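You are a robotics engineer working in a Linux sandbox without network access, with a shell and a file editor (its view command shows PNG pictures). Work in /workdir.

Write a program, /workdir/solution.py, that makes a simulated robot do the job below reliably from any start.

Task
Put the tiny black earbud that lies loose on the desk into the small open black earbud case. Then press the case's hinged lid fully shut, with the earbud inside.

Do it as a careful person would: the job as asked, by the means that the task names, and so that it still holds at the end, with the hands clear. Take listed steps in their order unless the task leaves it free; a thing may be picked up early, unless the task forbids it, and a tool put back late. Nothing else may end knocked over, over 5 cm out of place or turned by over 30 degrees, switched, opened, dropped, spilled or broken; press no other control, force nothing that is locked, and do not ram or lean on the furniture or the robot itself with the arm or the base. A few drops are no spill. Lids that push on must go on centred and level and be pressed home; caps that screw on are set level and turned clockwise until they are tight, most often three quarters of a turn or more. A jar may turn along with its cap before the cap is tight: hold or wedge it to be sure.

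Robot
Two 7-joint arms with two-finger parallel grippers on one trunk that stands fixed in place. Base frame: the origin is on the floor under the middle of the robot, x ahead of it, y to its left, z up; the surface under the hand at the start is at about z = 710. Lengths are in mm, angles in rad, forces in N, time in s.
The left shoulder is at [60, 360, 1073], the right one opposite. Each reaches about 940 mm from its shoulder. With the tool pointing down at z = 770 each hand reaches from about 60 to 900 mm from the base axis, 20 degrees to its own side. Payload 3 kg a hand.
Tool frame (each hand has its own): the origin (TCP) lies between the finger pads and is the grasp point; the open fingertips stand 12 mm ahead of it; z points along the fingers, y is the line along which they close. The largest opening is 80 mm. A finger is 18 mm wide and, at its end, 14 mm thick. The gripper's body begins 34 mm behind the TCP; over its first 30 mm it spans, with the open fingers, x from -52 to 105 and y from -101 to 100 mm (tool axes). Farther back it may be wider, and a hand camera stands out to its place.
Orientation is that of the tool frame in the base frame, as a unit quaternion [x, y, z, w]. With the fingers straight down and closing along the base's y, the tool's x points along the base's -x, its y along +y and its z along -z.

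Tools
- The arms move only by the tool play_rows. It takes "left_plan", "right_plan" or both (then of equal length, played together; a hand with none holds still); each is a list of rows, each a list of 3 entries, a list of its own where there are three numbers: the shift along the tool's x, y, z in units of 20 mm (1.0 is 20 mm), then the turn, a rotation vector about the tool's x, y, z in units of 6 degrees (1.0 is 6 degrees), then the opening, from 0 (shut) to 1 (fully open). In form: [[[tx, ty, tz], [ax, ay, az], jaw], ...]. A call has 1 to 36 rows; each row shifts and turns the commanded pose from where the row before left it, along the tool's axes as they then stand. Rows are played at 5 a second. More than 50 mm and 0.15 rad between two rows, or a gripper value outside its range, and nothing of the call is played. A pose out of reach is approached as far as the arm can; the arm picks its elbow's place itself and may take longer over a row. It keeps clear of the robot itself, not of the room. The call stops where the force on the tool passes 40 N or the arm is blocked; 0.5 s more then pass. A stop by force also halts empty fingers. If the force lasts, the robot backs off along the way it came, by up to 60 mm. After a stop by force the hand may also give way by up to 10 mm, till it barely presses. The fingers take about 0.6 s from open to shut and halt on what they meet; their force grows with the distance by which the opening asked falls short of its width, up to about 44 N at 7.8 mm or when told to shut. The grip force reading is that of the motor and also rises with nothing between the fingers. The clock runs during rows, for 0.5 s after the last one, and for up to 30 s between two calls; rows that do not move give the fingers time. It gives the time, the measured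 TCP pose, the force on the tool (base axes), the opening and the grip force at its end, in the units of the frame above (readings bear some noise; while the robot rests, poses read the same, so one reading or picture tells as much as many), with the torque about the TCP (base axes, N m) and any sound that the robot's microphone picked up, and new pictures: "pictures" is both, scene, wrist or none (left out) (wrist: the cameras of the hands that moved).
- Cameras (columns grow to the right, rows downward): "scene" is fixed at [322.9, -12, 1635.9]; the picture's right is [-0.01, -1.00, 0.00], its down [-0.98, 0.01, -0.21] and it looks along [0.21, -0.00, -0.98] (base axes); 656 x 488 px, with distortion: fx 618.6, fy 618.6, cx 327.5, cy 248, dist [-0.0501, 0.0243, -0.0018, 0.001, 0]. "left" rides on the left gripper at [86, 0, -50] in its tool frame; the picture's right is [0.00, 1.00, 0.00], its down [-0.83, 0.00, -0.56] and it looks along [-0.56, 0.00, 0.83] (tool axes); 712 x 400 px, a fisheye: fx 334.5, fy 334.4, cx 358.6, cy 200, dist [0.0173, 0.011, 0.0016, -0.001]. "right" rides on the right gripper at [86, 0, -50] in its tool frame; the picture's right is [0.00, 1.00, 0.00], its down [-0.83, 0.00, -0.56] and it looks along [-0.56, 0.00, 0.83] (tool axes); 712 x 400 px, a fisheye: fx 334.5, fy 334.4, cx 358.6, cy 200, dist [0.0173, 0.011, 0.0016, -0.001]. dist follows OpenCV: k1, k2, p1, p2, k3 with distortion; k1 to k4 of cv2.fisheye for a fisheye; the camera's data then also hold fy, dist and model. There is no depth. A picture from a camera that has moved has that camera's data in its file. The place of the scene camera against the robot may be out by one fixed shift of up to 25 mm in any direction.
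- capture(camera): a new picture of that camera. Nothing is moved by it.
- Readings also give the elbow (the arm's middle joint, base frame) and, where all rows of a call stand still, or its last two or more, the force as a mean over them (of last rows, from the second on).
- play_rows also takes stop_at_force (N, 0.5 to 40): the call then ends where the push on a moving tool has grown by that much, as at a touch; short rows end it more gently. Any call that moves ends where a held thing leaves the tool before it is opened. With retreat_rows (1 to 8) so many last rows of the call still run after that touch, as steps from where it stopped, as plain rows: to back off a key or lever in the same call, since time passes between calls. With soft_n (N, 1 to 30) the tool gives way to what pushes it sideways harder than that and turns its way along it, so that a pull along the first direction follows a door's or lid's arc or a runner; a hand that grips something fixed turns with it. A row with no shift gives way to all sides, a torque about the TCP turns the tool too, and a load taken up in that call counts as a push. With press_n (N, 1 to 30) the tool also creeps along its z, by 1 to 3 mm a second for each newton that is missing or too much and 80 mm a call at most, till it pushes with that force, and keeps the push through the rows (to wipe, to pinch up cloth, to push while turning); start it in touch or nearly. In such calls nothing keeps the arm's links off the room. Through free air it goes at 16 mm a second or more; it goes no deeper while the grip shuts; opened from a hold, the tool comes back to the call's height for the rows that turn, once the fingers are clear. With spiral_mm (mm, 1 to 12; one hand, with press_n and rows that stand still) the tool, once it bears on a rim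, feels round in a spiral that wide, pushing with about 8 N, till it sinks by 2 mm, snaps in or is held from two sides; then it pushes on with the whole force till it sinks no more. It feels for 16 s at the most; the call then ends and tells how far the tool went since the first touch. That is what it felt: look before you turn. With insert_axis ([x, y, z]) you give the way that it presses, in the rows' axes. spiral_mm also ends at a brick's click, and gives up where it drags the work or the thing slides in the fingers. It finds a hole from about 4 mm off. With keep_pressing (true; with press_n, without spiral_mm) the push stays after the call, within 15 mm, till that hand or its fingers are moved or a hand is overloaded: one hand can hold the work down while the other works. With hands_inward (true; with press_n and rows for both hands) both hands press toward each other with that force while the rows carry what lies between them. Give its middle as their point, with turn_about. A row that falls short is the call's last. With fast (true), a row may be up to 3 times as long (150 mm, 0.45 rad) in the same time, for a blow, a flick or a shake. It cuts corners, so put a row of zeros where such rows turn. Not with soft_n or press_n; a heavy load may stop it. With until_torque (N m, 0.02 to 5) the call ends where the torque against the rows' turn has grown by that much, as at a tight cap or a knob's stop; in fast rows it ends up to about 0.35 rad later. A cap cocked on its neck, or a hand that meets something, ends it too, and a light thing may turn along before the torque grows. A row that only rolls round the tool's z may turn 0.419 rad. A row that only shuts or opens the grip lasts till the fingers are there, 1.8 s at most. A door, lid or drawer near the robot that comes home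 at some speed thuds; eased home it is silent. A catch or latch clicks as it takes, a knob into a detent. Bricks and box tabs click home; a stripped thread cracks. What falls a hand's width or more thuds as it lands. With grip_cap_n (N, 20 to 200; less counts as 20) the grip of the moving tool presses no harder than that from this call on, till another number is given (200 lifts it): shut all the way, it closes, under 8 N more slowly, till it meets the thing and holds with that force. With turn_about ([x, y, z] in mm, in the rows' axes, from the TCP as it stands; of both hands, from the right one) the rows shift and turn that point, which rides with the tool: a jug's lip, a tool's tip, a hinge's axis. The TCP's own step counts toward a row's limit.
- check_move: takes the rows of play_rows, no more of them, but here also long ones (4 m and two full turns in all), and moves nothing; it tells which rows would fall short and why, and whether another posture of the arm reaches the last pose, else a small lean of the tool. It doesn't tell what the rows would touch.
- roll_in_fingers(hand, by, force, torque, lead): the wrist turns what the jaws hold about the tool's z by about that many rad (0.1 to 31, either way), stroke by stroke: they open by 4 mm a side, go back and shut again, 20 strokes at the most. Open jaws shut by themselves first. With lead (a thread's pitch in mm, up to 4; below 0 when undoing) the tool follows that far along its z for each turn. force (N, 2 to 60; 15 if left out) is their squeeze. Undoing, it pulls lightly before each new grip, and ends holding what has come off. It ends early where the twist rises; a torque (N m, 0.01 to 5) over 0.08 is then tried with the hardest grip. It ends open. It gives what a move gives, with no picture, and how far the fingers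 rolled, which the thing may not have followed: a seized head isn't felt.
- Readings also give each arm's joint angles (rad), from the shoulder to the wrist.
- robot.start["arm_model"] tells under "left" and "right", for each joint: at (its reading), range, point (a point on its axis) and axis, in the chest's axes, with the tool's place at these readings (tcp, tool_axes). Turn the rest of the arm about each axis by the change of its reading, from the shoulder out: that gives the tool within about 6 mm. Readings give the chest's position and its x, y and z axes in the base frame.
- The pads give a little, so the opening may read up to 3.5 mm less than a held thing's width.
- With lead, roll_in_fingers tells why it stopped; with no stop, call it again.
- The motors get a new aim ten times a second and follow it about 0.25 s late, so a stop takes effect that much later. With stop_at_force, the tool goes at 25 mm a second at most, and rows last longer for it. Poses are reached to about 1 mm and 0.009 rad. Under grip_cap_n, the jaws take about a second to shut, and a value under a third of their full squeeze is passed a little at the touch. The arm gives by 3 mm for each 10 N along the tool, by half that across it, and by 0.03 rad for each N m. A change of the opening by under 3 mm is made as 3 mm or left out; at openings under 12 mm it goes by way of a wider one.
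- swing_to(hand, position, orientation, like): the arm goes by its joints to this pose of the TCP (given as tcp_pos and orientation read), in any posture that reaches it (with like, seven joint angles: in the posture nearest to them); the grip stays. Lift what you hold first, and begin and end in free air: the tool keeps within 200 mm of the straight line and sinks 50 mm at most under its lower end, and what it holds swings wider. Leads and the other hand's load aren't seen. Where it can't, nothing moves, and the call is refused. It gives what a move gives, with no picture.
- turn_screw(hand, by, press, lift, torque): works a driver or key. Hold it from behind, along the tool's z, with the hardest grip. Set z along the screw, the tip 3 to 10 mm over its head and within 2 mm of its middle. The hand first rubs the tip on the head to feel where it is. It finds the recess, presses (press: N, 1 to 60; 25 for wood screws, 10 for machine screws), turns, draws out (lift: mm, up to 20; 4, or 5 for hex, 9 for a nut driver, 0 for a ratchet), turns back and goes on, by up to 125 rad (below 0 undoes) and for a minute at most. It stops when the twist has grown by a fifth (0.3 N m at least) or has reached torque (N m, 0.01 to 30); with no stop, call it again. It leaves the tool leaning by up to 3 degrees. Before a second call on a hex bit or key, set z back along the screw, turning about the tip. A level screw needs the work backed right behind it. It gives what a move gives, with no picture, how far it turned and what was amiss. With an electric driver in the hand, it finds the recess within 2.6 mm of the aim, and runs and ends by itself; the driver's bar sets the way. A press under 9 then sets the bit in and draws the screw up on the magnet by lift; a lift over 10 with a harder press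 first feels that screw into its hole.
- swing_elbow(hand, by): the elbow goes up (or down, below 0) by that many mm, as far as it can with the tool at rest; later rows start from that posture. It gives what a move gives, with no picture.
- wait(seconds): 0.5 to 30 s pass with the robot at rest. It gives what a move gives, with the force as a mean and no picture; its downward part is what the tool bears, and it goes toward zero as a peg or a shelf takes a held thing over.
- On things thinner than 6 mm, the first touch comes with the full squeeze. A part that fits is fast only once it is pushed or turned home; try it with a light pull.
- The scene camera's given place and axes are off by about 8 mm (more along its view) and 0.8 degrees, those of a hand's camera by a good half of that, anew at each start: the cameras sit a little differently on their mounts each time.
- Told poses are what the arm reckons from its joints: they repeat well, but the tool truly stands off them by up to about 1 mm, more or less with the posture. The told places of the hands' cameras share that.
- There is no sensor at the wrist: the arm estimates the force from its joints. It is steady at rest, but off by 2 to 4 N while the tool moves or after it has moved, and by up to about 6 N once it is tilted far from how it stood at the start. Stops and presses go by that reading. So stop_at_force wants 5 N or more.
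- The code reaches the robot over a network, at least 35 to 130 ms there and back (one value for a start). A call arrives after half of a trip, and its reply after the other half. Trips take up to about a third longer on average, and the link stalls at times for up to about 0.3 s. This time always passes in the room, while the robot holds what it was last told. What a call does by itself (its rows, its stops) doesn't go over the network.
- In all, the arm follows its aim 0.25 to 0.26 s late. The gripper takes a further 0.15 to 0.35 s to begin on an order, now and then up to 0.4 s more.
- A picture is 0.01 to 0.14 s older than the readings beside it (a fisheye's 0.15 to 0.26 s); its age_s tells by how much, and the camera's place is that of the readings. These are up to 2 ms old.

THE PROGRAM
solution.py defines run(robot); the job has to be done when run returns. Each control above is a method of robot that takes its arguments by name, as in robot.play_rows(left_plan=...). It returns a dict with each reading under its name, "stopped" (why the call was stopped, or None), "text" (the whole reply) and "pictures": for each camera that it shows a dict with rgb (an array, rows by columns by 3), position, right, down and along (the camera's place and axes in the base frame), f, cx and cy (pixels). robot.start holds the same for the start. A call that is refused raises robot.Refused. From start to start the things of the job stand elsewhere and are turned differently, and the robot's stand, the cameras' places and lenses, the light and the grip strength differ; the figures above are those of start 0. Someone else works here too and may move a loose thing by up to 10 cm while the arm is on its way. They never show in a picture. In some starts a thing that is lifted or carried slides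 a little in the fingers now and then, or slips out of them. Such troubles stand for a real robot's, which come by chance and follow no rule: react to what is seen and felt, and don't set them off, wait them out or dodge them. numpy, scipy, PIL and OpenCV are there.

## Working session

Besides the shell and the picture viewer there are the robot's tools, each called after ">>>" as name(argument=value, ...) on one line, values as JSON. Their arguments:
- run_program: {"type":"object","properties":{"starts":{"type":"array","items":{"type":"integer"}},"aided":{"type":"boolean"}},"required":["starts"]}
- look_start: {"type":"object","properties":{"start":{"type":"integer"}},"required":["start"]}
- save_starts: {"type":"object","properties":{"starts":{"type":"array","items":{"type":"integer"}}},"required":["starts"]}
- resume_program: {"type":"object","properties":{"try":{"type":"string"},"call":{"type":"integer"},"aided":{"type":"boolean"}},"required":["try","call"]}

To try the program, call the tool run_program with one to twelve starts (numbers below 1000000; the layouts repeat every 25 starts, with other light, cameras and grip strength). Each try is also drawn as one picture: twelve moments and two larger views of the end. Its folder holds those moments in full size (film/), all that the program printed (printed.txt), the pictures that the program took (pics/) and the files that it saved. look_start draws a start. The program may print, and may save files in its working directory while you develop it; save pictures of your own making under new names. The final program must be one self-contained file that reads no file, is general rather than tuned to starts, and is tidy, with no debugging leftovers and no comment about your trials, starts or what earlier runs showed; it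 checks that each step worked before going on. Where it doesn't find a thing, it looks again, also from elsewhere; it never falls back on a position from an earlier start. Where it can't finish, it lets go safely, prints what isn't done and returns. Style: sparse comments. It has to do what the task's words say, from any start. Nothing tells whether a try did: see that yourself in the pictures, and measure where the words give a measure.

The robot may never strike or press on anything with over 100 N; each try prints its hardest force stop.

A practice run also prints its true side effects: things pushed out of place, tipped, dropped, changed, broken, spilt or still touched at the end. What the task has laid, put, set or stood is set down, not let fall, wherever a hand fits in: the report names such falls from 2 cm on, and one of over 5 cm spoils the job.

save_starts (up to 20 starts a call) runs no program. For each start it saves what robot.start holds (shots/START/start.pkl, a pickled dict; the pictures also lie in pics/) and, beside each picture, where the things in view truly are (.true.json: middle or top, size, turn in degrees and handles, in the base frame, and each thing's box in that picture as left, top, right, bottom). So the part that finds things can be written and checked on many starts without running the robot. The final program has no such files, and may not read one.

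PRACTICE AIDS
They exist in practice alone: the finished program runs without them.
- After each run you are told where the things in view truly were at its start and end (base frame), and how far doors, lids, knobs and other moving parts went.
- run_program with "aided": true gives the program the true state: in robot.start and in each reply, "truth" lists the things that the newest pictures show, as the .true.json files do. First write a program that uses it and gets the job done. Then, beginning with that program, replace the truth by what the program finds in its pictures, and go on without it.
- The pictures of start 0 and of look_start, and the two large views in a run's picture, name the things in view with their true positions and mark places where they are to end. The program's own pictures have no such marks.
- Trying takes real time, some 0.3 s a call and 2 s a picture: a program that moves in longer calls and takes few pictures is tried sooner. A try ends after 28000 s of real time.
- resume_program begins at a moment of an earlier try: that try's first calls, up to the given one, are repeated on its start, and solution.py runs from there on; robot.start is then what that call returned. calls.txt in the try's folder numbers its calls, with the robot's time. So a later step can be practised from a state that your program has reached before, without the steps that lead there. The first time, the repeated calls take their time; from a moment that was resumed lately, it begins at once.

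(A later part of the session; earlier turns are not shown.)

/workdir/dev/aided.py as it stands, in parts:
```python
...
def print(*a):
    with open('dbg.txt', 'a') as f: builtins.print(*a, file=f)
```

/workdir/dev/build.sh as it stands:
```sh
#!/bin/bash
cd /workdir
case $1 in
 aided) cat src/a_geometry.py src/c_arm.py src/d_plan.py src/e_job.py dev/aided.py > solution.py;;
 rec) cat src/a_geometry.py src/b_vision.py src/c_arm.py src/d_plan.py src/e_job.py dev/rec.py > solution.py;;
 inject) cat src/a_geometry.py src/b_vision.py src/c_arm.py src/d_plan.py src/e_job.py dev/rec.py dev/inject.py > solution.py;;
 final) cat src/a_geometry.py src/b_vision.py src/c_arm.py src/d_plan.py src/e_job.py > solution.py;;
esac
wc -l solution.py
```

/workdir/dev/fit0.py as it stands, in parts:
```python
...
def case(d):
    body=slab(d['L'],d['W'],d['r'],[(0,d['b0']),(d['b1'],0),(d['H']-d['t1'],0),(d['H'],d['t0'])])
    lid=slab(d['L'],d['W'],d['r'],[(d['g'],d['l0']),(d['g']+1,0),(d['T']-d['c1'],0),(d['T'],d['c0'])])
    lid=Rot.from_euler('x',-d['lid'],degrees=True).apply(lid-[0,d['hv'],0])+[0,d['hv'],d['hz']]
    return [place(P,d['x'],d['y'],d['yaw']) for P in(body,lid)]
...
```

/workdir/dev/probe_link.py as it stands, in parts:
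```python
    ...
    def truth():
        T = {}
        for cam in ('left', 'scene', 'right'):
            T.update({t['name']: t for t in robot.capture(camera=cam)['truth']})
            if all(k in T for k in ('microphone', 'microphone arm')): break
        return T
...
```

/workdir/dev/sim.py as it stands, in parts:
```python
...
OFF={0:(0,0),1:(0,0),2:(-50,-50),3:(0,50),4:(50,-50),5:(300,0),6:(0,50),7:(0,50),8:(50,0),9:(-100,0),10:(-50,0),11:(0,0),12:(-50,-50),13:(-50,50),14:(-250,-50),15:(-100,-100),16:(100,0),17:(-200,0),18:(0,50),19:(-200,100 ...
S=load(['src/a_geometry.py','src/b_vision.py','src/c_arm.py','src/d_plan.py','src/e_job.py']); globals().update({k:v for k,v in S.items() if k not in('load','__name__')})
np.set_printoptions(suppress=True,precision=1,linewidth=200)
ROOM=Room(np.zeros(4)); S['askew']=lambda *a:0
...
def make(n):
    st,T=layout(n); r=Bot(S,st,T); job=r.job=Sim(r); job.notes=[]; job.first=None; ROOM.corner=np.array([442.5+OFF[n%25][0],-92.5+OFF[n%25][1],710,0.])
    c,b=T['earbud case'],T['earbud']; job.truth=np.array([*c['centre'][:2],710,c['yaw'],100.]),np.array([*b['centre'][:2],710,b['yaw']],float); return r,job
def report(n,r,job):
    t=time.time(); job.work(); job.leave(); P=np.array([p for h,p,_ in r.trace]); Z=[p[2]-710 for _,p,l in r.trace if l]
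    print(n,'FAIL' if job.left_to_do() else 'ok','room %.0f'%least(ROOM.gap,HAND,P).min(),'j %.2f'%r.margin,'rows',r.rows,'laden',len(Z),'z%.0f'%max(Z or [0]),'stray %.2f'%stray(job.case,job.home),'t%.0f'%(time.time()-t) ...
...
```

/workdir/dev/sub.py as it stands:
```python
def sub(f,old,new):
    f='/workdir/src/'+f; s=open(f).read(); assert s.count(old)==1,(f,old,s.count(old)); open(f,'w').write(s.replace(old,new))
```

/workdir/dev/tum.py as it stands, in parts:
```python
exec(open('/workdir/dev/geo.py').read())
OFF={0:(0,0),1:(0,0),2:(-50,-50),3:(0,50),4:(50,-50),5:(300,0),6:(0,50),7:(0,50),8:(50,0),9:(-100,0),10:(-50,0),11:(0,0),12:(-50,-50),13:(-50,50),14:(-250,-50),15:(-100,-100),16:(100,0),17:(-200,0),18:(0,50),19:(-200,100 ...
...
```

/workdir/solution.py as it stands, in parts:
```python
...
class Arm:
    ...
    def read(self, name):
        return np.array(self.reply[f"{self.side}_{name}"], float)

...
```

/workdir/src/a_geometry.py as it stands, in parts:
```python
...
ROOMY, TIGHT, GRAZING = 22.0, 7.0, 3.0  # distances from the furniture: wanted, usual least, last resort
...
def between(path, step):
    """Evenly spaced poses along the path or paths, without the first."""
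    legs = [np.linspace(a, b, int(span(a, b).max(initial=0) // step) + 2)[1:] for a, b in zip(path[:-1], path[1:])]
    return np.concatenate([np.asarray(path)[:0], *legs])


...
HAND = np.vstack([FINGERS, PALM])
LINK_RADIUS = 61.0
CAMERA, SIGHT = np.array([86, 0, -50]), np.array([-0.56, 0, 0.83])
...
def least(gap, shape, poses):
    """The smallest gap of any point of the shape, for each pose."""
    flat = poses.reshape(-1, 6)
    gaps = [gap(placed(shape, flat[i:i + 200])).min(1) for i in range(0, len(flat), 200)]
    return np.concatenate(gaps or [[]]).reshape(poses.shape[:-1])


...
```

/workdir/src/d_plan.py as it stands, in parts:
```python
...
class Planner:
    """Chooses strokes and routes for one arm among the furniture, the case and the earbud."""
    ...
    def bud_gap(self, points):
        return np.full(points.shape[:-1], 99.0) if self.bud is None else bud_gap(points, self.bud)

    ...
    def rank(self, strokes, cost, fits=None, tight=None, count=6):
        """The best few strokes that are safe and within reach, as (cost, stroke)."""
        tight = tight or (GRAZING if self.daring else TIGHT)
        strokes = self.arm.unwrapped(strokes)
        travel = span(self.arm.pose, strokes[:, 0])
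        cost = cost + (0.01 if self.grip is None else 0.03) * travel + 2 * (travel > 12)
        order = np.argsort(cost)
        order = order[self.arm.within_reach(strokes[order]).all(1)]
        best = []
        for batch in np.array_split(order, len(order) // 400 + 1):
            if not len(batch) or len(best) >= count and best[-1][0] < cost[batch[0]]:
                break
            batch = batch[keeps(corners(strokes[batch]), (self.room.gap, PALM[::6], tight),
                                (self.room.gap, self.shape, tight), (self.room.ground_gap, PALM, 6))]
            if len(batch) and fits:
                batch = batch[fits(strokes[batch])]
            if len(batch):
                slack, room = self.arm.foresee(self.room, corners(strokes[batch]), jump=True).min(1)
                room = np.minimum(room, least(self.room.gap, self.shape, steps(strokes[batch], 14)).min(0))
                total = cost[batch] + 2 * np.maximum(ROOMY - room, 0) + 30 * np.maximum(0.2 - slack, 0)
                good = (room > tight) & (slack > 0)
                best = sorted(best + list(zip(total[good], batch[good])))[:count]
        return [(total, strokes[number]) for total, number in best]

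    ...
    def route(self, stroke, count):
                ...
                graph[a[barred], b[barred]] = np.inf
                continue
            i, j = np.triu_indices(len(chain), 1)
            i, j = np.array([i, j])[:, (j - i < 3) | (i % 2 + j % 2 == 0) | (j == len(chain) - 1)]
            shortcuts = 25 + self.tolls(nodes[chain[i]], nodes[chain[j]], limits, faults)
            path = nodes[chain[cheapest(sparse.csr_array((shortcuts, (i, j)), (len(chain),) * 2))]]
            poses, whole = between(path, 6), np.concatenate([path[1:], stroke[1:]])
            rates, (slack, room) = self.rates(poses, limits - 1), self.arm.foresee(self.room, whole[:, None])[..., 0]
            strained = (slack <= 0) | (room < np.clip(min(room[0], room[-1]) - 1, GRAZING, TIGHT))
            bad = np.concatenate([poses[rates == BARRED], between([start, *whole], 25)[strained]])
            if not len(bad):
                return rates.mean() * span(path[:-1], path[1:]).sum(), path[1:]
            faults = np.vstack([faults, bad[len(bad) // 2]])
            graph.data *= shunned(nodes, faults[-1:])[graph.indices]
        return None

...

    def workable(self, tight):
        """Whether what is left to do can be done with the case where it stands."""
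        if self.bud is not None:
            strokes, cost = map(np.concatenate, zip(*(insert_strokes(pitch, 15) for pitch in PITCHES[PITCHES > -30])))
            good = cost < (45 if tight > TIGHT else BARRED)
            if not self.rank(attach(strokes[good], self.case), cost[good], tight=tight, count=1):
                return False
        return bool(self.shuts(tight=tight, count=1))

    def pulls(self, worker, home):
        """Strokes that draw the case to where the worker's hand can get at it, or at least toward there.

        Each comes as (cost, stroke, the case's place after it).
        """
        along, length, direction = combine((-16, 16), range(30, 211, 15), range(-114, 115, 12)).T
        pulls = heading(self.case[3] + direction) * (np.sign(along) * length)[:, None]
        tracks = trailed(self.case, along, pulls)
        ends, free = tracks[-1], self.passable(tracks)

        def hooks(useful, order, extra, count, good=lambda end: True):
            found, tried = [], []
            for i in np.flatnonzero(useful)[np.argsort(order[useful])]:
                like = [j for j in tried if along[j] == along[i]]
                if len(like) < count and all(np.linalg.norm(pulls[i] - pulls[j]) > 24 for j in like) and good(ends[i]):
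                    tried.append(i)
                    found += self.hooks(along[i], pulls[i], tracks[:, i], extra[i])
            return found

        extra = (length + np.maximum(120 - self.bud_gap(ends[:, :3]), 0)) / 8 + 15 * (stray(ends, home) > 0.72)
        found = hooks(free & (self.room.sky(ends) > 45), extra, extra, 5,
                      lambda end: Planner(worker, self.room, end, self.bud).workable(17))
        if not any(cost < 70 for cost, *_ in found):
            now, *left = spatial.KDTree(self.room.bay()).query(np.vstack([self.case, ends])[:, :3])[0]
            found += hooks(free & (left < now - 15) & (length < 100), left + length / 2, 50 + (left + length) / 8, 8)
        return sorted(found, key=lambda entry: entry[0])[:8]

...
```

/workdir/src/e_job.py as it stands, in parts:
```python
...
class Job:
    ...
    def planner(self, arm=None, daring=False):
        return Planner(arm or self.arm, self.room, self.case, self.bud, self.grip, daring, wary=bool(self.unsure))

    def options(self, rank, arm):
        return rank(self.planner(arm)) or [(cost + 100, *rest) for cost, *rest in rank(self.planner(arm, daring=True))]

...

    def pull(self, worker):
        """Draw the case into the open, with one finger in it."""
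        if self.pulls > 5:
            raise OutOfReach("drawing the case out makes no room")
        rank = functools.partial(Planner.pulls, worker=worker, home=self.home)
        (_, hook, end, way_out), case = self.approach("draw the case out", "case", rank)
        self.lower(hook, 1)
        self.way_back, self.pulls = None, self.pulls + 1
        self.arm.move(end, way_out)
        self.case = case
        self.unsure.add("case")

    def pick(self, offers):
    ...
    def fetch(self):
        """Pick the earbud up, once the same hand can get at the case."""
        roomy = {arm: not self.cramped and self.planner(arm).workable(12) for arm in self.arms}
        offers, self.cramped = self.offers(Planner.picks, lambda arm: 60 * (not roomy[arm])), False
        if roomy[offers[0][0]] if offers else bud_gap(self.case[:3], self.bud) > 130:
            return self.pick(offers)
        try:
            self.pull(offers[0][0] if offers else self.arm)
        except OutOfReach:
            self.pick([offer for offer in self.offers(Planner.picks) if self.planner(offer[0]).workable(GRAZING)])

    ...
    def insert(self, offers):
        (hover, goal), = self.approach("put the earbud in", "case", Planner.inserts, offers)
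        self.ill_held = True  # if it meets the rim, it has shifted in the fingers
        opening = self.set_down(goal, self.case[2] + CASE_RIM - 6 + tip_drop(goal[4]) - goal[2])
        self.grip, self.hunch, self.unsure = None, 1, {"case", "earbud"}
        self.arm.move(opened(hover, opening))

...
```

```bash
cd /workdir; export OMP_NUM_THREADS=1; cat > /tmp/ed.py <<'E'
import sys; sys.path.insert(0,'/workdir/dev')
from sub import sub
sub('a_geometry.py','LINK_RADIUS = 61.0','LINK_RADIUS = 59.0')
sub('d_plan.py','''            strained = (slack <= 0) | (room < np.clip(min(room[0], room[-1]) - 1, GRAZING, TIGHT))
''','''            at_work = room[len(between(path, 25)) - 1:].min()
            strained = (slack <= 0) | (room < min(room[0] - 1, np.clip(at_work - 1, GRAZING, TIGHT + 2)))
''')
E
python /tmp/ed.py; dev/build.sh final; cd dev; (python sim.py 0 2 4 6 8 10 12 14 16 18 20 22 24 > /tmp/s0.txt 2>&1 &) ; python sim.py 1 3 5 7 9 11 13 15 17 19 21 23 > /tmp/s1.txt 2>&1; sleep 45; cat /tmp/s0.txt /tmp/s1.txt
```

```text
1497 solution.py
0 ok room 20 j 0.34 rows 287 laden 37 z52 stray 0.00 t21 grip[p12 r27 o64 d-11] put[p12 r20 fall14 tilt0] shut[p0 r23] shut[p-18 r25]
2 ok room 15 j 0.36 rows 358 laden 35 z47 stray 0.76 t23 draw[p0 r22 45mm] grip[p42 r24 o80 d16] put[p42 r21 fall18 tilt0] shut[p6 r22] shut[p0 r21]
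4 ok room 11 j 0.30 rows 340 laden 38 z79 stray 0.45 t22 draw[p24 r22 30mm] grip[p-18 r23 o46 d7] put[p-18 r19 fall14 tilt0] shut[p-18 r22] shut[p-30 r24]
6 ok room 22 j 0.29 rows 260 laden 22 z47 stray 0.00 t5 grip[p-12 r52 o46 d0] put[p-30 r31 fall1 tilt-18] shut[p-30 r23] shut[p0 r22]
8 ok room 10 j 0.36 rows 385 laden 27 z46 stray 0.70 t63 draw[p-30 r11 90mm] grip[p-12 r21 o80 d3] put[p-12 r21 fall14 tilt0] shut[p-30 r22] shut[p-24 r24] put[p-24 r9]
10 ok room 21 j 0.18 rows 263 laden 24 z47 stray 0.00 t5 grip[p-18 r64 o46 d8] put[p-18 r26 fall1 tilt0] shut[p-42 r23] shut[p-18 r23]
12 ok room 17 j 0.35 rows 259 laden 35 z46 stray 0.00 t7 grip[p0 r73 o46 d1] put[p0 r21 fall11 tilt0] shut[p0 r24] shut[p0 r22]
14 ok room 18 j 0.10 rows 406 laden 35 z47 stray 0.52 t52 draw[p-12 r24 60mm] grip[p6 r23 o46 d31] put[p-18 r18 fall1 tilt-24] shut[p0 r22] shut[p0 r28] put[p12 r23]
16 ok room 11 j 0.21 rows 423 laden 47 z53 stray 0.70 t36 draw[p-48 r20 60mm] grip[p-12 r29 o46 d-0] put[p-12 r11 fall1 tilt0] shut[p-48 r25] shut[p-24 r22] put[p-36 r21]
18 ok room 14 j 0.28 rows 452 laden 64 z89 stray 0.52 t48 draw[p-36 r24 105mm] grip[p12 r21 o64 d19] put[p12 r19 fall18 tilt0] shut[p-12 r25] shut[p-24 r23] put[p-24 r19]
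20 ok room 3 j 0.29 rows 472 laden 39 z47 stray 0.70 t75 draw[p-18 r22 30mm] draw[p48 r6 105mm] grip[p-12 r27 o46 d3] put[p-12 r24 fall11 tilt0] shut[p0 r23] shut[p-18 r24] put[p-24 r12]
1 ok room 12 j 0.29 rows 435 laden 33 z46 stray 0.52 t105 draw[p48 r16 105mm] grip[p-12 r71 o46 d3] put[p-12 r26 fall14 tilt0] shut[p-30 r23] shut[p-24 r23] put[p-30 r12]
3 ok room 18 j 0.28 rows 389 laden 32 z77 stray 0.00 t23 draw[p18 r23 60mm] grip[p-24 r62 o46 d0] put[p-24 r23 fall18 tilt0] shut[p-30 r23] shut[p-24 r23] put[p-24 r21]
5 ok room 3 j 0.34 rows 417 laden 38 z56 stray 0.70 t19 draw[p42 r33 45mm] gripL[p-30 r3 o80 d-15] putL[p-30 r27 fall21 tilt0] shutL[p-30 r23] shutL[p-30 r25]
7 ok room 4 j 0.33 rows 344 laden 65 z57 stray 0.00 t24 grip[p6 r4 o64 d-26] put[p6 r38 fall1 tilt0] shut[p0 r27] shut[p0 r33]
9 ok room 11 j 0.35 rows 277 laden 25 z50 stray 0.00 t8 grip[p-18 r11 o64 d10] put[p-18 r21 fall18 tilt0] shut[p24 r26] shut[p24 r20]
11 ok room 12 j 0.23 rows 478 laden 67 z52 stray 0.70 t73 draw[p-42 r18 135mm] grip[p36 r25 o46 d3] put[p36 r24 fall11 tilt0] shut[p0 r26] shut[p0 r23] put[p-24 r12]
13 ok room 19 j 0.33 rows 286 laden 33 z47 stray 0.00 t6 grip[p-18 r24 o46 d5] put[p-18 r28 fall1 tilt0] shut[p-36 r23] shut[p-12 r25]
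15 ok room 16 j 0.09 rows 292 laden 42 z81 stray 0.00 t12 grip[p24 r16 o80 d-14] put[p24 r22 fall18 tilt0] shut[p-12 r23] shut[p0 r29]
17 ok room 13 j 0.23 rows 356 laden 65 z54 stray 0.00 t11 grip[p42 r13 o64 d13] LAY grip[p0 r21 o80 d-6] put[p0 r21 fall18 tilt0] shut[p0 r30] shut[p0 r33]
19 ok room 11 j 0.34 rows 342 laden 65 z176 stray 0.00 t12 grip[p-12 r21 o64 d28] put[p-12 r13 fall18 tilt0] shut[p6 r23] shut[p0 r21]
21 ok room 8 j 0.30 rows 372 laden 43 z163 stray 0.71 t18 draw[p6 r18 45mm] grip[p12 r41 o46 d10] put[p12 r8 fall14 tilt0] shut[p0 r23] shut[p0 r24]
23 ok room 8 j 0.27 rows 315 laden 56 z48 stray 0.00 t15 grip[p-30 r8 o64 d-24] put[p-18 r21 fall1 tilt12] shut[p-36 r22] shut[p-36 r23]
```

```bash
cd /workdir; export OMP_NUM_THREADS=1; cat > /tmp/ed.py <<'E'
import sys; sys.path.insert(0,'/workdir/dev')
from sub import sub
sub('d_plan.py','''total = cost[batch] + 2 * np.maximum(ROOMY - room, 0) + 30 * np.maximum(0.2 - slack, 0)''','''total = cost[batch] + np.interp(room, [GRAZING, 10, ROOMY], [80, 24, 0]) + 30 * np.maximum(0.2 - slack, 0)''')
E
python /tmp/ed.py; cd dev; cat > x20.py <<'E'
from sim import *
def clear(job,s): return least(ROOM.gap,HAND,between(s,3)).min()
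_pull=Job.pull
def pull(s,worker):
    print(' case',(s.case[:2]-ROOM.corner[:2]+[442.5,-92.5]).round(),s.case[3].round(),'workable',[[t for t in (17,12,9,7,3) if s.planner(a).workable(t)][:1] for a in s.arms])
    for a in s.arms:
        for c,st,end in s.options(functools.partial(Planner.pulls,worker=worker,home=s.home),a)[:4]:
            print('   ',a.side,'cost %.0f r%.0f'%(c,clear(s,st)),'pitch',st[1,4],'end',(end[:2]-ROOM.corner[:2]+[442.5,-92.5]).round(),end[3].round(),[t for t in (17,12,9,7,3) if Planner(worker,ROOM,end,s.bud).workable(t)][:1],flush=True)
    _pull(s,worker)
Job.pull=pull
for n in map(int,sys.argv[1:]): report(n,*make(n))
E
(python x20.py 5 7 8 > /tmp/a.txt 2>&1 &); python x20.py 20; sleep 20; cat /tmp/a.txt
```

```text
 case [498.  77.] 175.0 workable [[7], [7]]
    right cost 72 r22 pitch -18.0 end [491.  57.] 185.0 [7]
    right cost 73 r24 pitch 24.0 end [491.  57.] 185.0 [7]
    right cost 76 r23 pitch -24.0 end [510.  44.] 191.0 [7]
    right cost 78 r24 pitch -30.0 end [510.  44.] 191.0 [7]
    left cost 74 r22 pitch -18.0 end [491.  57.] 185.0 [7]
    left cost 75 r24 pitch -24.0 end [491.  57.] 185.0 [7]
    left cost 81 r24 pitch -30.0 end [510.  44.] 191.0 [7]
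    left cost 85 r29 pitch -30.0 end [510.  44.] 191.0 [7]
 case [491.  57.] 185.0 workable [[7], [7]]
    right cost 237 r5 pitch 48.0 end [557. -11.] 158.0 [17]
    right cost 268 r5 pitch 48.0 end [536.  10.] 165.0 [17]
20 ok room 3 j 0.29 rows 478 laden 49 z47 stray 0.70 t117 draw[p-18 r22 30mm] draw[p48 r6 105mm] grip[p-12 r27 o46 d3] put[p-12 r24 fall11 tilt0] shut[p0 r23] shut[p-18 r24] put[p-24 r12]
 case [546.  -5.] 106.0 workable [[7], [7]]
    right cost 37 r33 pitch 42.0 end [516. -23.] 91.0 [17]
    right cost 37 r30 pitch 42.0 end [516. -23.] 91.0 [17]
    right cost 40 r33 pitch 42.0 end [512.   1.] 90.0 [17]
    right cost 40 r30 pitch 42.0 end [512.   1.] 90.0 [17]
5 ok room 5 j 0.34 rows 413 laden 34 z61 stray 0.70 t47 draw[p42 r33 45mm] gripL[p-30 r5 o80 d-15] putL[p-30 r27 fall21 tilt0] shutL[p-30 r23] shutL[p-30 r25]
7 ok room 5 j 0.34 rows 344 laden 56 z55 stray 0.00 t26 grip[p6 r7 o80 d-26] put[p6 r38 fall1 tilt0] shut[p0 r27] shut[p0 r33]
 case [545.  70.] 139.0 workable [[], []]
    right cost 67 r11 pitch -30.0 end [527.  -6.] 111.0 [17]
    right cost 68 r10 pitch -30.0 end [498.  12.] 106.0 [17]
    right cost 69 r11 pitch -30.0 end [505. -12.] 103.0 [17]
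    right cost 73 r10 pitch 42.0 end [527.  -6.] 111.0 [17]
    left cost 102 r10 pitch 30.0 end [544.  19.] 123.0 [9]
    left cost 103 r11 pitch -30.0 end [544.  19.] 123.0 [9]
    left cost 103 r13 pitch 30.0 end [565.  21.] 129.0 [12]
    left cost 104 r10 pitch 30.0 end [565.  21.] 129.0 [12]
```

```bash
cd /workdir; export OMP_NUM_THREADS=1; cat > /tmp/ed.py <<'E'
import sys; sys.path.insert(0,'/workdir/dev')
from sub import sub
sub('d_plan.py','''    def pulls(self, worker, home):
        """Strokes that draw the case to where the worker's hand can get at it, or at least toward there.

        Each comes as (cost, stroke, the case's place after it).
        """
''','''    def pulls(self, worker, home, needed):
        """Strokes that draw the case to where the worker's hand can get at it, or at least toward there.

        Each comes as (cost, stroke, the case's place after it).
        """
        if self.daring and not needed:
            return []
''')
sub('e_job.py','''    def pull(self, worker):''','''    def pull(self, worker, needed=True):''')
sub('e_job.py','''worker=worker, home=self.home)''','''worker=worker, home=self.home, needed=needed)''')
sub('e_job.py','''        roomy = {arm: not self.cramped and self.planner(arm).workable(12) for arm in self.arms}
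        offers, self.cramped = self.offers(Planner.picks, lambda arm: 60 * (not roomy[arm])), False
        if roomy[offers[0][0]] if offers else bud_gap(self.case[:3], self.bud) > 130:
            return self.pick(offers)
        try:
            self.pull(offers[0][0] if offers else self.arm)
        except OutOfReach:
''','''        cramped, self.cramped = self.cramped, False
        roomy = {arm: not cramped and self.planner(arm).workable(12) for arm in self.arms}
        offers = self.offers(Planner.picks, lambda arm: 60 * (not roomy[arm]))
        worker = offers[0][0] if offers else self.arm
        if roomy[worker] if offers else bud_gap(self.case[:3], self.bud) > 130:
            return self.pick(offers)
        try:
            self.pull(worker, needed=cramped or not offers or not self.planner(worker).workable(TIGHT))
        except OutOfReach:
''')
E
python /tmp/ed.py; dev/build.sh final; cd dev; (python sim.py 0 2 4 6 8 10 12 14 16 18 20 22 24 > /tmp/s0.txt 2>&1 &) ; python sim.py 1 3 5 7 9 11 13 15 17 19 21 23 > /tmp/s1.txt 2>&1; sleep 70; cat /tmp/s0.txt /tmp/s1.txt
```

```text
1501 solution.py
0 ok room 20 j 0.34 rows 287 laden 37 z52 stray 0.00 t15 grip[p12 r27 o64 d-11] put[p12 r20 fall14 tilt0] shut[p0 r23] shut[p-18 r25]
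2 ok room 15 j 0.36 rows 358 laden 35 z47 stray 0.76 t18 draw[p0 r22 45mm] grip[p42 r24 o80 d16] put[p42 r21 fall18 tilt0] shut[p6 r22] shut[p0 r21]
4 ok room 11 j 0.30 rows 340 laden 38 z79 stray 0.45 t18 draw[p24 r22 30mm] grip[p-18 r23 o46 d7] put[p-18 r19 fall14 tilt0] shut[p-18 r22] shut[p-30 r24]
6 ok room 22 j 0.29 rows 260 laden 22 z47 stray 0.00 t4 grip[p-12 r52 o46 d0] put[p-30 r31 fall1 tilt-18] shut[p-30 r23] shut[p0 r22]
8 ok room 10 j 0.36 rows 385 laden 27 z46 stray 0.70 t56 draw[p-30 r11 90mm] grip[p-12 r21 o80 d3] put[p-12 r21 fall14 tilt0] shut[p-30 r22] shut[p-24 r24] put[p-24 r9]
10 ok room 21 j 0.18 rows 263 laden 24 z47 stray 0.00 t6 grip[p-18 r64 o46 d8] put[p-18 r26 fall1 tilt0] shut[p-42 r23] shut[p-18 r23]
12 ok room 17 j 0.35 rows 259 laden 35 z46 stray 0.00 t7 grip[p0 r73 o46 d1] put[p0 r21 fall11 tilt0] shut[p0 r24] shut[p0 r22]
14 ok room 18 j 0.10 rows 406 laden 35 z47 stray 0.52 t49 draw[p-12 r24 60mm] grip[p6 r23 o46 d31] put[p-18 r18 fall1 tilt-24] shut[p0 r22] shut[p0 r28] put[p12 r23]
16 ok room 11 j 0.21 rows 423 laden 47 z53 stray 0.70 t33 draw[p-48 r20 60mm] grip[p-12 r29 o46 d-0] put[p-12 r11 fall1 tilt0] shut[p-48 r25] shut[p-24 r22] put[p-36 r21]
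18 ok room 14 j 0.28 rows 452 laden 64 z89 stray 0.52 t41 draw[p-36 r24 105mm] grip[p12 r21 o64 d19] put[p12 r19 fall18 tilt0] shut[p-12 r25] shut[p-24 r23] put[p-24 r19]
20 ok room 9 j 0.24 rows 356 laden 32 z51 stray 0.43 t17 draw[p-18 r22 30mm] grip[p24 r24 o46 d9] put[p24 r9 fall18 tilt0] shut[p30 r21] shut[p30 r23]
22 ok room 16 j 0.27 rows 372 laden 35 z50 stray 0.70 t32 draw[p-30 r23 60mm] grip[p-18 r28 o46 d0] put[p-24 r27 fall1 tilt-6] shut[p-36 r22] shut[p-30 r22] put[p-24 r24]
24 ok room 28 j 0.33 rows 259 laden 29 z47 stray 0.00 t7 grip[p-18 r28 o64 d25] put[p-18 r70 fall1 tilt0] shut[p0 r35] shut[p0 r28]
1 ok room 12 j 0.29 rows 435 laden 33 z46 stray 0.52 t85 draw[p48 r16 105mm] grip[p-12 r71 o46 d3] put[p-12 r26 fall14 tilt0] shut[p-30 r23] shut[p-24 r23] put[p-30 r12]
3 ok room 18 j 0.28 rows 389 laden 32 z77 stray 0.00 t20 draw[p18 r23 60mm] grip[p-24 r62 o46 d0] put[p-24 r23 fall18 tilt0] shut[p-30 r23] shut[p-24 r23] put[p-24 r21]
5 ok room 5 j 0.34 rows 420 laden 39 z56 stray 0.70 t19 draw[p42 r33 45mm] gripL[p-30 r5 o80 d-15] putL[p-30 r27 fall21 tilt0] shutL[p-30 r23] shutL[p-30 r25]
7 ok room 5 j 0.33 rows 345 laden 63 z57 stray 0.00 t24 grip[p6 r7 o80 d-26] put[p6 r38 fall1 tilt0] shut[p0 r27] shut[p0 r33]
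9 ok room 11 j 0.35 rows 277 laden 25 z50 stray 0.00 t7 grip[p-18 r11 o64 d10] put[p-18 r21 fall18 tilt0] shut[p24 r26] shut[p24 r20]
11 ok room 12 j 0.23 rows 478 laden 67 z52 stray 0.70 t66 draw[p-42 r18 135mm] grip[p36 r25 o46 d3] put[p36 r24 fall11 tilt0] shut[p0 r26] shut[p0 r23] put[p-24 r12]
13 ok room 19 j 0.33 rows 286 laden 33 z47 stray 0.00 t5 grip[p-18 r24 o46 d5] put[p-18 r28 fall1 tilt0] shut[p-36 r23] shut[p-12 r25]
15 ok room 16 j 0.09 rows 292 laden 42 z81 stray 0.00 t11 grip[p24 r16 o80 d-14] put[p24 r22 fall18 tilt0] shut[p-12 r23] shut[p0 r29]
17 ok room 13 j 0.23 rows 356 laden 65 z54 stray 0.00 t9 grip[p42 r13 o64 d13] LAY grip[p0 r21 o80 d-6] put[p0 r21 fall18 tilt0] shut[p0 r30] shut[p0 r33]
19 ok room 11 j 0.34 rows 342 laden 65 z176 stray 0.00 t10 grip[p-12 r21 o64 d28] put[p-12 r13 fall18 tilt0] shut[p6 r23] shut[p0 r21]
21 ok room 10 j 0.30 rows 372 laden 44 z164 stray 0.71 t14 draw[p6 r18 45mm] grip[p18 r31 o46 d4] put[p18 r10 fall18 tilt0] shut[p0 r23] shut[p0 r24]
23 ok room 9 j 0.28 rows 306 laden 52 z49 stray 0.00 t12 grip[p-30 r9 o80 d-18] put[p-18 r21 fall1 tilt12] shut[p-36 r22] shut[p-36 r23]
```

```bash
cd /workdir/dev; export OMP_NUM_THREADS=1; cat > xn.py <<'E'
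from sim import *
for n in map(int,sys.argv[1:]):
    for k in range(6):
        rng=np.random.default_rng(100*n+k); r,job=make(n); d=rng.normal(size=2)*1.6
        for t in job.truth: t[:2]+=d+rng.normal(size=2)*.6
        job.truth[0][3]+=rng.normal()*1.5; job.truth[1][3]+=rng.normal()*8
        print(d.round(1),end=' '); report(n,r,job)
E
(python xn.py 5 23 21 > /tmp/a.txt 2>&1 &); python xn.py 7 20 9; sleep 30; cat /tmp/a.txt
```

```text
[-0.  -0.1] 7 ok room 5 j 0.33 rows 342 laden 62 z54 stray 0.00 t42 grip[p6 r7 o80 d-35] put[p6 r37 fall1 tilt0] shut[p0 r27] shut[p0 r33]
[ 1.  -1.1] 7 ok room 6 j 0.31 rows 342 laden 64 z51 stray 0.00 t26 grip[p6 r6 o80 d-20] put[p6 r37 fall1 tilt0] shut[p0 r29] shut[p0 r36]
[-1.5 -1.5] 7 ok room 8 j 0.30 rows 361 laden 79 z332 stray 0.00 t43 grip[p6 r8 o64 d43] put[p6 r41 fall1 tilt0] shut[p0 r31] shut[p0 r24]
[ 0.7 -0.2] 7 ok room 6 j 0.30 rows 352 laden 65 z84 stray 0.00 t31 grip[p6 r7 o80 d-17] put[p6 r38 fall1 tilt0] shut[p0 r29] shut[p0 r35]
[-0.2 -1.5] 7 ok room 8 j 0.32 rows 361 laden 82 z186 stray 0.00 t45 grip[p6 r8 o64 d41] put[p12 r27 fall1 tilt6] shut[p0 r27] shut[p0 r33]
[ 1.6 -1.2] 7 ok room 6 j 0.33 rows 346 laden 66 z51 stray 0.00 t29 grip[p6 r6 o80 d-24] put[p6 r37 fall1 tilt0] shut[p0 r28] shut[p0 r34]
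[2.1 1.4] 20 ok room 17 j 0.19 rows 477 laden 40 z49 stray 0.52 t70 draw[p-36 r24 105mm] grip[p-18 r25 o46 d0] put[p-18 r21 fall14 tilt0] shut[p12 r26] shut[p12 r28] put[p-30 r22]
[ 0.3 -2. ] 20 ok room 10 j 0.25 rows 334 laden 30 z75 stray 0.43 t18 draw[p24 r24 30mm] grip[p-24 r58 o46 d2] put[p-24 r10 fall18 tilt0] shut[p-42 r22] shut[p-24 r23]
[ 0.2 -2. ] 20 ok room 9 j 0.22 rows 350 laden 28 z50 stray 0.43 t24 draw[p24 r23 30mm] grip[p24 r23 o46 d6] put[p24 r9 fall18 tilt0] shut[p30 r21] shut[p30 r24]
[-0.5 -0.2] 20 ok room 17 j 0.20 rows 467 laden 40 z49 stray 0.33 t60 draw[p-36 r26 105mm] grip[p-18 r34 o46 d-1] put[p-18 r20 fall14 tilt0] shut[p12 r26] shut[p12 r29] put[p-30 r22]
[0.4 1.1] 20 ok room 10 j 0.20 rows 464 laden 39 z48 stray 0.33 t61 draw[p-36 r25 105mm] grip[p-18 r34 o46 d2] put[p-18 r20 fall14 tilt0] shut[p12 r27] shut[p12 r28] put[p-30 r21]
[1.9 1. ] 20 ok room 7 j 0.15 rows 353 laden 30 z49 stray 0.43 t23 draw[p24 r22 30mm] grip[p24 r22 o46 d5] put[p24 r7 fall18 tilt0] shut[p36 r21] shut[p30 r22]
[-0.1 -1.7] 9 ok room 11 j 0.34 rows 281 laden 29 z50 stray 0.00 t9 grip[p-24 r11 o64 d9] put[p-24 r22 fall18 tilt0] shut[p-18 r23] shut[p-24 r21]
[-1.5 -1.2] 9 ok room 14 j 0.32 rows 285 laden 27 z49 stray 0.00 t9 grip[p-24 r14 o64 d9] put[p-24 r21 fall18 tilt0] shut[p-18 r23] shut[p-30 r22]
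[0.4 0.2] 9 ok room 11 j 0.30 rows 287 laden 32 z51 stray 0.00 t10 grip[p-24 r10 o80 d17] put[p-24 r24 fall18 tilt0] shut[p-18 r23] shut[p-12 r22]
[0.1 0.8] 9 ok room 12 j 0.35 rows 281 laden 29 z48 stray 0.00 t10 grip[p-18 r12 o64 d1] put[p-18 r22 fall18 tilt0] shut[p24 r25] shut[p24 r19]
[-1.6 -0. ] 9 ok room 13 j 0.36 rows 285 laden 26 z49 stray 0.00 t9 grip[p-18 r13 o64 d3] put[p-18 r21 fall18 tilt0] shut[p24 r26] shut[p0 r24]
[-2.   1.1] 9 ok room 13 j 0.36 rows 292 laden 26 z48 stray 0.00 t9 grip[p-18 r13 o64 d-1] put[p-18 r21 fall18 tilt0] shut[p24 r24] shut[p0 r23]
[ 1.1 -1.4] 5 ok room 5 j 0.27 rows 571 laden 57 z81 stray 0.70 t43 gripL[p-30 r5 o80 d-12] LAY draw[p42 r32 45mm] gripL[p-24 r20 o64 d-12] putL[p-24 r19 fall18 tilt0] shutL[p-30 r22] shutL[p-30 r24]
[-1.8  0.4] 5 ok room 5 j 0.31 rows 471 laden 44 z73 stray 0.70 t26 draw[p42 r34 45mm] gripL[p-30 r5 o80 d-12] putL[p-30 r20 fall21 tilt0] shutL[p-30 r26] shutL[p-30 r28]
[ 0.2 -0.1] 5 ok room 7 j 0.28 rows 637 laden 61 z50 stray 0.70 t32 gripL[p-30 r7 o80 d15] LAY draw[p42 r33 45mm] gripL[p-24 r20 o64 d-12] putL[p-24 r21 fall18 tilt0] shutL[p36 r22] shutL[p-12 r23]
[ 0.4 -3. ] Trying again: no safe way to grip the earbud.
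5 ok room 7 j 0.22 rows 681 laden 37 z53 stray 0.52 t46 draw[p42 r34 45mm] draw[p6 r41 30mm] gripL[p-30 r7 o80 d-8] putL[p-30 r21 fall21 tilt0] shutL[p18 r25] shutL[p18 r23] putL[p-30 r22]
[-0.1 -0.7] 5 ok room 5 j 0.34 rows 523 laden 38 z71 stray 0.70 t23 draw[p42 r33 45mm] gripL[p-30 r5 o80 d-21] putL[p-30 r25 fall21 tilt0] shut[p-24 r35] shut[p-18 r35]
[ 2. -2.] 5 ok room 5 j 0.33 rows 597 laden 36 z49 stray 0.52 t49 draw[p48 r44 45mm] draw[p12 r41 30mm] draw[p24 r49 30mm] gripL[p-30 r5 o80 d-10] putL[p-30 r22 fall21 tilt0] shutL[p-18 r30] shutL[p-18 r25] putL[p36 r31]
[-0.9  1. ] 23 ok room 10 j 0.26 rows 310 laden 60 z49 stray 0.00 t13 grip[p-30 r11 o80 d34] put[p-18 r21 fall1 tilt12] shut[p-36 r24] shut[p-18 r24]
[-0.6  0.9] 23 ok room 11 j 0.26 rows 308 laden 56 z54 stray 0.00 t16 grip[p-30 r11 o80 d30] put[p-18 r21 fall1 tilt12] shut[p-36 r24] shut[p-36 r23]
[ 0.8 -3.4] 23 ok room 10 j 0.27 rows 313 laden 59 z49 stray 0.00 t10 grip[p-30 r10 o80 d-18] put[p-18 r23 fall1 tilt12] shut[p-42 r24] shut[p-24 r24]
[-1.9  0.9] 23 ok room 7 j 0.28 rows 314 laden 56 z48 stray 0.00 t15 grip[p-30 r7 o80 d-16] put[p-18 r21 fall1 tilt12] shut[p-36 r24] shut[p-36 r23]
[-1.7  0.8] 23 ok room 7 j 0.25 rows 308 laden 53 z48 stray 0.00 t12 grip[p-30 r7 o80 d-15] put[p-18 r21 fall1 tilt12] shut[p-36 r24] shut[p-18 r23]
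[ 1.  -0.2] 23 ok room 9 j 0.28 rows 307 laden 50 z48 stray 0.00 t9 grip[p-30 r9 o64 d-30] put[p-18 r21 fall1 tilt12] shut[p-36 r22] shut[p-36 r23]
[ 1.6 -2.8] 21 ok room 12 j 0.28 rows 459 laden 68 z164 stray 0.70 t24 draw[p6 r18 45mm] grip[p-12 r69 o46 d13] put[p-12 r19 fall18 tilt0] shut[p6 r24] shut[p0 r30]
[-2.2  1.5] 21 ok room 12 j 0.26 rows 461 laden 70 z184 stray 0.71 t22 draw[p6 r16 45mm] grip[p-12 r72 o46 d3] put[p-12 r20 fall18 tilt0] shut[p0 r23] shut[p0 r22]
[-0.3 -0.7] 21 ok room 11 j 0.33 rows 380 laden 47 z172 stray 0.71 t20 draw[p6 r18 45mm] grip[p18 r32 o46 d12] put[p18 r12 fall18 tilt0] shut[p6 r24] shut[p0 r22]
[-1.   0.2] 21 ok room 14 j 0.17 rows 461 laden 73 z175 stray 0.71 t26 draw[p6 r19 45mm] grip[p-12 r74 o46 d3] put[p-12 r17 fall18 tilt0] shut[p0 r23] shut[p0 r25]
[ 1.  -1.6] 21 ok room 12 j 0.32 rows 375 laden 44 z164 stray 0.70 t18 draw[p6 r16 45mm] grip[p18 r32 o46 d8] put[p18 r15 fall18 tilt0] shut[p6 r25] shut[p0 r27]
[ 1.2 -0.4] 21 ok room 9 j 0.26 rows 484 laden 70 z197 stray 0.70 t27 draw[p6 r19 45mm] grip[p-12 r73 o46 d-1] put[p-12 r19 fall18 tilt0] shut[p0 r24] shut[p0 r22]
```

```bash
cd /workdir; export OMP_NUM_THREADS=1; dev/build.sh final; cat > dev/tidy.py <<'E'
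import ast,re,collections
s=open('/workdir/solution.py').read(); t=ast.parse(s)
words=collections.Counter(re.findall(r'[A-Za-z_]\w*',s)); names=set()
for n in ast.walk(t):
    if isinstance(n,(ast.FunctionDef,ast.ClassDef)): names.add(n.name)
    if isinstance(n,ast.Name) and isinstance(n.ctx,ast.Store): names.add(n.id)
    if isinstance(n,ast.Attribute) and isinstance(n.ctx,ast.Store): names.add(n.attr)
    if isinstance(n,ast.arg): names.add(n.arg)
    if isinstance(n,ast.alias): names.add(n.asname or n.name)
print('once:',[n for n in names if words[n]<2])
for i,l in enumerate(s.splitlines(),1):
    if len(l)>125: print(i,len(l),l[:60])
E
python dev/tidy.py
```

```text
1501 solution.py
once: ['data', 'run']
```

>>> run_program(starts=[305,307,320,316,314,321,323,308,311,301,319,309])

```text
start 305: the program ran to its end; ended at 395 s after 185 calls; force stops 0; side effects: earbud case was pushed out of place; picture: runs/038_start305/film.png
truly, at the start (base frame, mm): earbud middle [822.0, 67.0, 716.0], turned -27.0 degrees; earbud case middle [846.0, -5.0, 720.0], turned 106.0 degrees; earbud case lid middle [820.0, -13.0, 747.0], turned to 100.0 degrees (shut 0.0, open 100.0); microphone mute button middle [871.0, 140.0, 893.0], slid to -0.0 (shut 0.0, open 2.0); microphone middle [864.0, 124.0, 860.0], turned to -0.0 degrees (shut -10.0, open 45.0)
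truly, at the end (base frame, mm): earbud case middle [784.0, -31.0, 720.0], turned 80.0 degrees; earbud case lid middle [782.0, -31.0, 740.0], turned to 11.1 degrees (shut 0.0, open 100.0)
truly, parts that move: earbud case lid turns from 0 (shut) to 100 (open) degrees: 100 at the start, 3.3 to 100 on the way, 11.1 at the end; microphone mute button slides from 0 (shut) to 2 (open) mm: -0 at the start, -0 to -0 on the way, -0 at the end; microphone turns from -10 (shut) to 45 (open) degrees: -0 at the start, -0 to -0 on the way, -0 at the end; microphone arm turns from -50 (shut) to 15 (open) degrees: 0 at the start, 0 to 0 on the way, 0 at the end; microphone forearm turns from -40 (shut) to 60 (open) degrees: -0 at the start, -0 to -0 on the way, -0 at the end; left ctrl key slides from 0 (shut) to 3 (open) mm: -0 at the start, -0 to -0 on the way, -0 at the end; left shift key slides from 0 (shut) to 3 (open) mm: -0 at the start, -0 to -0 on the way, -0 at the end; caps key slides from 0 (shut) to 3 (open) mm: -0 at the start, -0 to -0 on the way, -0 at the end
Trying again: the finger did not meet the lid.
Trying again: the lid does not stay down.
Trying again: the lid does not stay down.
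Trying again: the lid does not stay down.
Not done: the lid is not shut; the case is out of its place.

start 307: the program ran to its end; ended at 170 s after 57 calls; force stops 0; side effects: none; picture: runs/038_start307/film.png
truly, at the start (base frame, mm): earbud middle [683.0, 115.0, 716.0], turned -28.0 degrees; earbud case middle [608.0, 5.0, 720.0], turned -133.0 degrees; earbud case lid middle [628.0, -14.0, 747.0], turned to 100.0 degrees (shut 0.0, open 100.0); microphone mute button middle [571.0, 190.0, 893.0], slid to -0.0 (shut 0.0, open 2.0); microphone middle [564.0, 174.0, 860.0], turned to -0.0 degrees (shut -10.0, open 45.0); q key middle [613.0, -272.0, 732.0], slid to -0.0 (shut 0.0, open 3.0); a key middle [594.0, -277.0, 731.0], slid to -0.0 (shut 0.0, open 3.0); caps key middle [594.0, -251.0, 731.0], slid to -0.0 (shut 0.0, open 3.0); tab key middle [613.0, -248.0, 732.0], slid to -0.0 (shut 0.0, open 3.0); w key middle [613.0, -291.0, 732.0], slid to -0.0 (shut 0.0, open 3.0); left shift key middle [575.0, -255.0, 730.0], slid to -0.0 (shut 0.0, open 3.0); s key middle [594.0, -296.0, 731.0], slid to -0.0 (shut 0.0, open 3.0); one key middle [632.0, -263.0, 733.0], slid to -0.0 (shut 0.0, open 3.0); two key middle [632.0, -282.0, 733.0], slid to -0.0 (shut 0.0, open 3.0); z key middle [575.0, -286.0, 730.0], slid to -0.0 (shut 0.0, open 3.0); tick key middle [632.0, -244.0, 733.0], slid to -0.0 (shut 0.0, open 3.0)
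truly, at the end (base frame, mm): earbud case middle [619.0, -3.0, 720.0], turned -122.0 degrees; earbud case lid middle [619.0, -3.0, 736.0], turned to -0.0 degrees (shut 0.0, open 100.0); microphone arm middle [585.0, 296.0, 813.0], turned to 0.0 degrees (shut -50.0, open 15.0); microphone mute button middle [571.0, 190.0, 893.0], slid to -0.0 (shut 0.0, open 2.0); microphone forearm middle [656.0, 290.0, 884.0], turned to -0.0 degrees (shut -40.0, open 60.0); aluminium wrist rest middle [493.0, -390.0, 722.0], turned -90.0 degrees; microphone middle [564.0, 174.0, 860.0], turned to -0.0 degrees (shut -10.0, open 45.0); right alt key middle [556.0, -434.0, 729.0], slid to -0.0 (shut 0.0, open 3.0); fn key middle [556.0, -453.0, 729.0], slid to -0.0 (shut 0.0, open 3.0); right ctrl key middle [556.0, -472.0, 729.0], slid to -0.0 (shut 0.0, open 3.0); left key middle [556.0, -491.0, 729.0], slid to -0.0 (shut 0.0, open 3.0); down key middle [556.0, -510.0, 729.0], slid to -0.0 (shut 0.0, open 3.0); space key middle [556.0, -365.0, 729.0], slid to -0.0 (shut 0.0, open 3.0); dot key middle [575.0, -438.0, 730.0], slid to -0.0 (shut 0.0, open 3.0); slash key middle [575.0, -457.0, 730.0], slid to -0.0 (shut 0.0, open 3.0); comma key middle [575.0, -419.0, 730.0], slid to -0.0 (shut 0.0, open 3.0)
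truly, parts that move: earbud case lid turns from 0 (shut) to 100 (open) degrees: 100 at the start, -0 to 100 on the way, -0 at the end; microphone mute button slides from 0 (shut) to 2 (open) mm: -0 at the start, -0 to -0 on the way, -0 at the end; microphone turns from -10 (shut) to 45 (open) degrees: -0 at the start, -0 to -0 on the way, -0 at the end; q key slides from 0 (shut) to 3 (open) mm: -0 at the start, -0 to -0 on the way, -0 at the end; a key slides from 0 (shut) to 3 (open) mm: -0 at the start, -0 to -0 on the way, -0 at the end; caps key slides from 0 (shut) to 3 (open) mm: -0 at the start, -0 to -0 on the way, -0 at the end; tab key slides from 0 (shut) to 3 (open) mm: -0 at the start, -0 to -0 on the way, -0 at the end; w key slides from 0 (shut) to 3 (open) mm: -0 at the start, -0 to -0 on the way, -0 at the end
Done: the earbud is in the case and the lid is shut.

start 320: the program ran to its end; ended at 154 s after 65 calls; force stops 0; side effects: none; picture: runs/038_start320/film.png
truly, at the start (base frame, mm): earbud middle [456.0, 52.0, 716.0], turned 159.0 degrees; earbud case middle [498.0, 127.0, 720.0], turned 175.0 degrees; earbud case lid middle [496.0, 100.0, 747.0], turned to 100.0 degrees (shut 0.0, open 100.0); microphone mute button middle [571.0, 190.0, 893.0], slid to -0.0 (shut 0.0, open 2.0); microphone forearm middle [656.0, 290.0, 884.0], turned to -0.0 degrees (shut -40.0, open 60.0); microphone arm middle [585.0, 296.0, 813.0], turned to 0.0 degrees (shut -50.0, open 15.0); microphone middle [564.0, 174.0, 860.0], turned to -0.0 degrees (shut -10.0, open 45.0); headset middle [650.0, 435.0, 801.0], turned -90.0 degrees; left ctrl key middle [556.0, -246.0, 729.0], slid to -0.0 (shut 0.0, open 3.0); left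 shift key middle [575.0, -255.0, 730.0], slid to -0.0 (shut 0.0, open 3.0); sys key middle [556.0, -270.0, 729.0], slid to -0.0 (shut 0.0, open 3.0); caps key middle [594.0, -251.0, 731.0], slid to -0.0 (shut 0.0, open 3.0); tab key middle [613.0, -248.0, 732.0], slid to -0.0 (shut 0.0, open 3.0); left alt key middle [556.0, -293.0, 729.0], slid to -0.0 (shut 0.0, open 3.0); z key middle [575.0, -286.0, 730.0], slid to -0.0 (shut 0.0, open 3.0); a key middle [594.0, -277.0, 731.0], slid to -0.0 (shut 0.0, open 3.0)
truly, at the end (base frame, mm): earbud middle [475.0, 84.0, 720.0], turned -172.0 degrees; earbud case middle [490.0, 94.0, 720.0], turned -172.0 degrees; earbud case lid middle [490.0, 94.0, 736.0], turned to -0.0 degrees (shut 0.0, open 100.0); microphone arm middle [585.0, 296.0, 813.0], turned to 0.0 degrees (shut -50.0, open 15.0); microphone mute button middle [571.0, 190.0, 893.0], slid to -0.0 (shut 0.0, open 2.0); microphone forearm middle [656.0, 290.0, 884.0], turned to -0.0 degrees (shut -40.0, open 60.0); aluminium wrist rest middle [493.0, -390.0, 722.0], turned -90.0 degrees; microphone middle [564.0, 174.0, 860.0], turned to -0.0 degrees (shut -10.0, open 45.0); right alt key middle [556.0, -434.0, 729.0], slid to -0.0 (shut 0.0, open 3.0); fn key middle [556.0, -453.0, 729.0], slid to -0.0 (shut 0.0, open 3.0); right ctrl key middle [556.0, -472.0, 729.0], slid to -0.0 (shut 0.0, open 3.0); left key middle [556.0, -491.0, 729.0], slid to -0.0 (shut 0.0, open 3.0); down key middle [556.0, -510.0, 729.0], slid to -0.0 (shut 0.0, open 3.0); space key middle [556.0, -365.0, 729.0], slid to -0.0 (shut 0.0, open 3.0); dot key middle [575.0, -438.0, 730.0], slid to -0.0 (shut 0.0, open 3.0); slash key middle [575.0, -457.0, 730.0], slid to -0.0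 (shut 0.0, open 3.0)
truly, parts that move: earbud case lid turns from 0 (shut) to 100 (open) degrees: 100 at the start, -0 to 100 on the way, -0 at the end; microphone mute button slides from 0 (shut) to 2 (open) mm: -0 at the start, -0 to -0 on the way, -0 at the end; microphone forearm turns from -40 (shut) to 60 (open) degrees: -0 at the start, -0 to -0 on the way, -0 at the end; microphone arm turns from -50 (shut) to 15 (open) degrees: 0 at the start, 0 to 0 on the way, 0 at the end; microphone turns from -10 (shut) to 45 (open) degrees: -0 at the start, -0 to -0 on the way, -0 at the end; left ctrl key slides from 0 (shut) to 3 (open) mm: -0 at the start, -0 to -0 on the way, -0 at the end; left shift key slides from 0 (shut) to 3 (open) mm: -0 at the start, -0 to -0 on the way, -0 at the end; sys key slides from 0 (shut) to 3 (open) mm: -0 at the start, -0 to -0 on the way, -0 at the end
Done: the earbud is in the case and the lid is shut.

start 316: the program ran to its end; ended at 251 s after 84 calls; force stops 0; side effects: none; picture: runs/038_start316/film.png
truly, at the start (base frame, mm): earbud middle [690.0, -16.0, 716.0], turned 174.0 degrees; earbud case middle [628.0, 112.0, 720.0], turned -113.0 degrees; earbud case lid middle [653.0, 101.0, 747.0], turned to 100.0 degrees (shut 0.0, open 100.0); microphone arm middle [685.0, 246.0, 813.0], turned to 0.0 degrees (shut -50.0, open 15.0); microphone mute button middle [671.0, 141.0, 893.0], slid to -0.0 (shut 0.0, open 2.0); microphone forearm middle [756.0, 240.0, 884.0], turned to -0.0 degrees (shut -40.0, open 60.0); microphone middle [664.0, 124.0, 860.0], turned to -0.0 degrees (shut -10.0, open 45.0); headset middle [750.0, 385.0, 801.0], turned -90.0 degrees; left ctrl key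 middle [656.0, -296.0, 729.0], slid to -0.0 (shut 0.0, open 3.0); left shift key middle [675.0, -305.0, 730.0], slid to -0.0 (shut 0.0, open 3.0); caps key middle [694.0, -301.0, 731.0], slid to -0.0 (shut 0.0, open 3.0); tab key middle [713.0, -298.0, 732.0], slid to -0.0 (shut 0.0, open 3.0); tick key middle [732.0, -293.0, 733.0], slid to -0.0 (shut 0.0, open 3.0); sys key middle [656.0, -320.0, 729.0], slid to -0.0 (shut 0.0, open 3.0); esc key middle [751.0, -293.0, 734.0], slid to -0.0 (shut 0.0, open 3.0); a key middle [694.0, -327.0, 731.0], slid to -0.0 (shut 0.0, open 3.0)
truly, at the end (base frame, mm): earbud middle [607.0, 98.0, 720.0], turned -4.0 degrees; earbud case middle [604.0, 97.0, 720.0], turned -97.0 degrees; earbud case lid middle [604.0, 97.0, 736.0], turned to -0.0 degrees (shut 0.0, open 100.0); aluminium wrist rest middle [593.0, -440.0, 722.0], turned -90.0 degrees; microphone arm middle [685.0, 246.0, 813.0], turned to 0.0 degrees (shut -50.0, open 15.0); space key middle [656.0, -415.0, 729.0], slid to -0.0 (shut 0.0, open 3.0); right alt key middle [656.0, -483.0, 729.0], slid to -0.0 (shut 0.0, open 3.0); fn key middle [656.0, -502.0, 729.0], slid to -0.0 (shut 0.0, open 3.0); right ctrl key middle [656.0, -521.0, 729.0], slid to -0.0 (shut 0.0, open 3.0)
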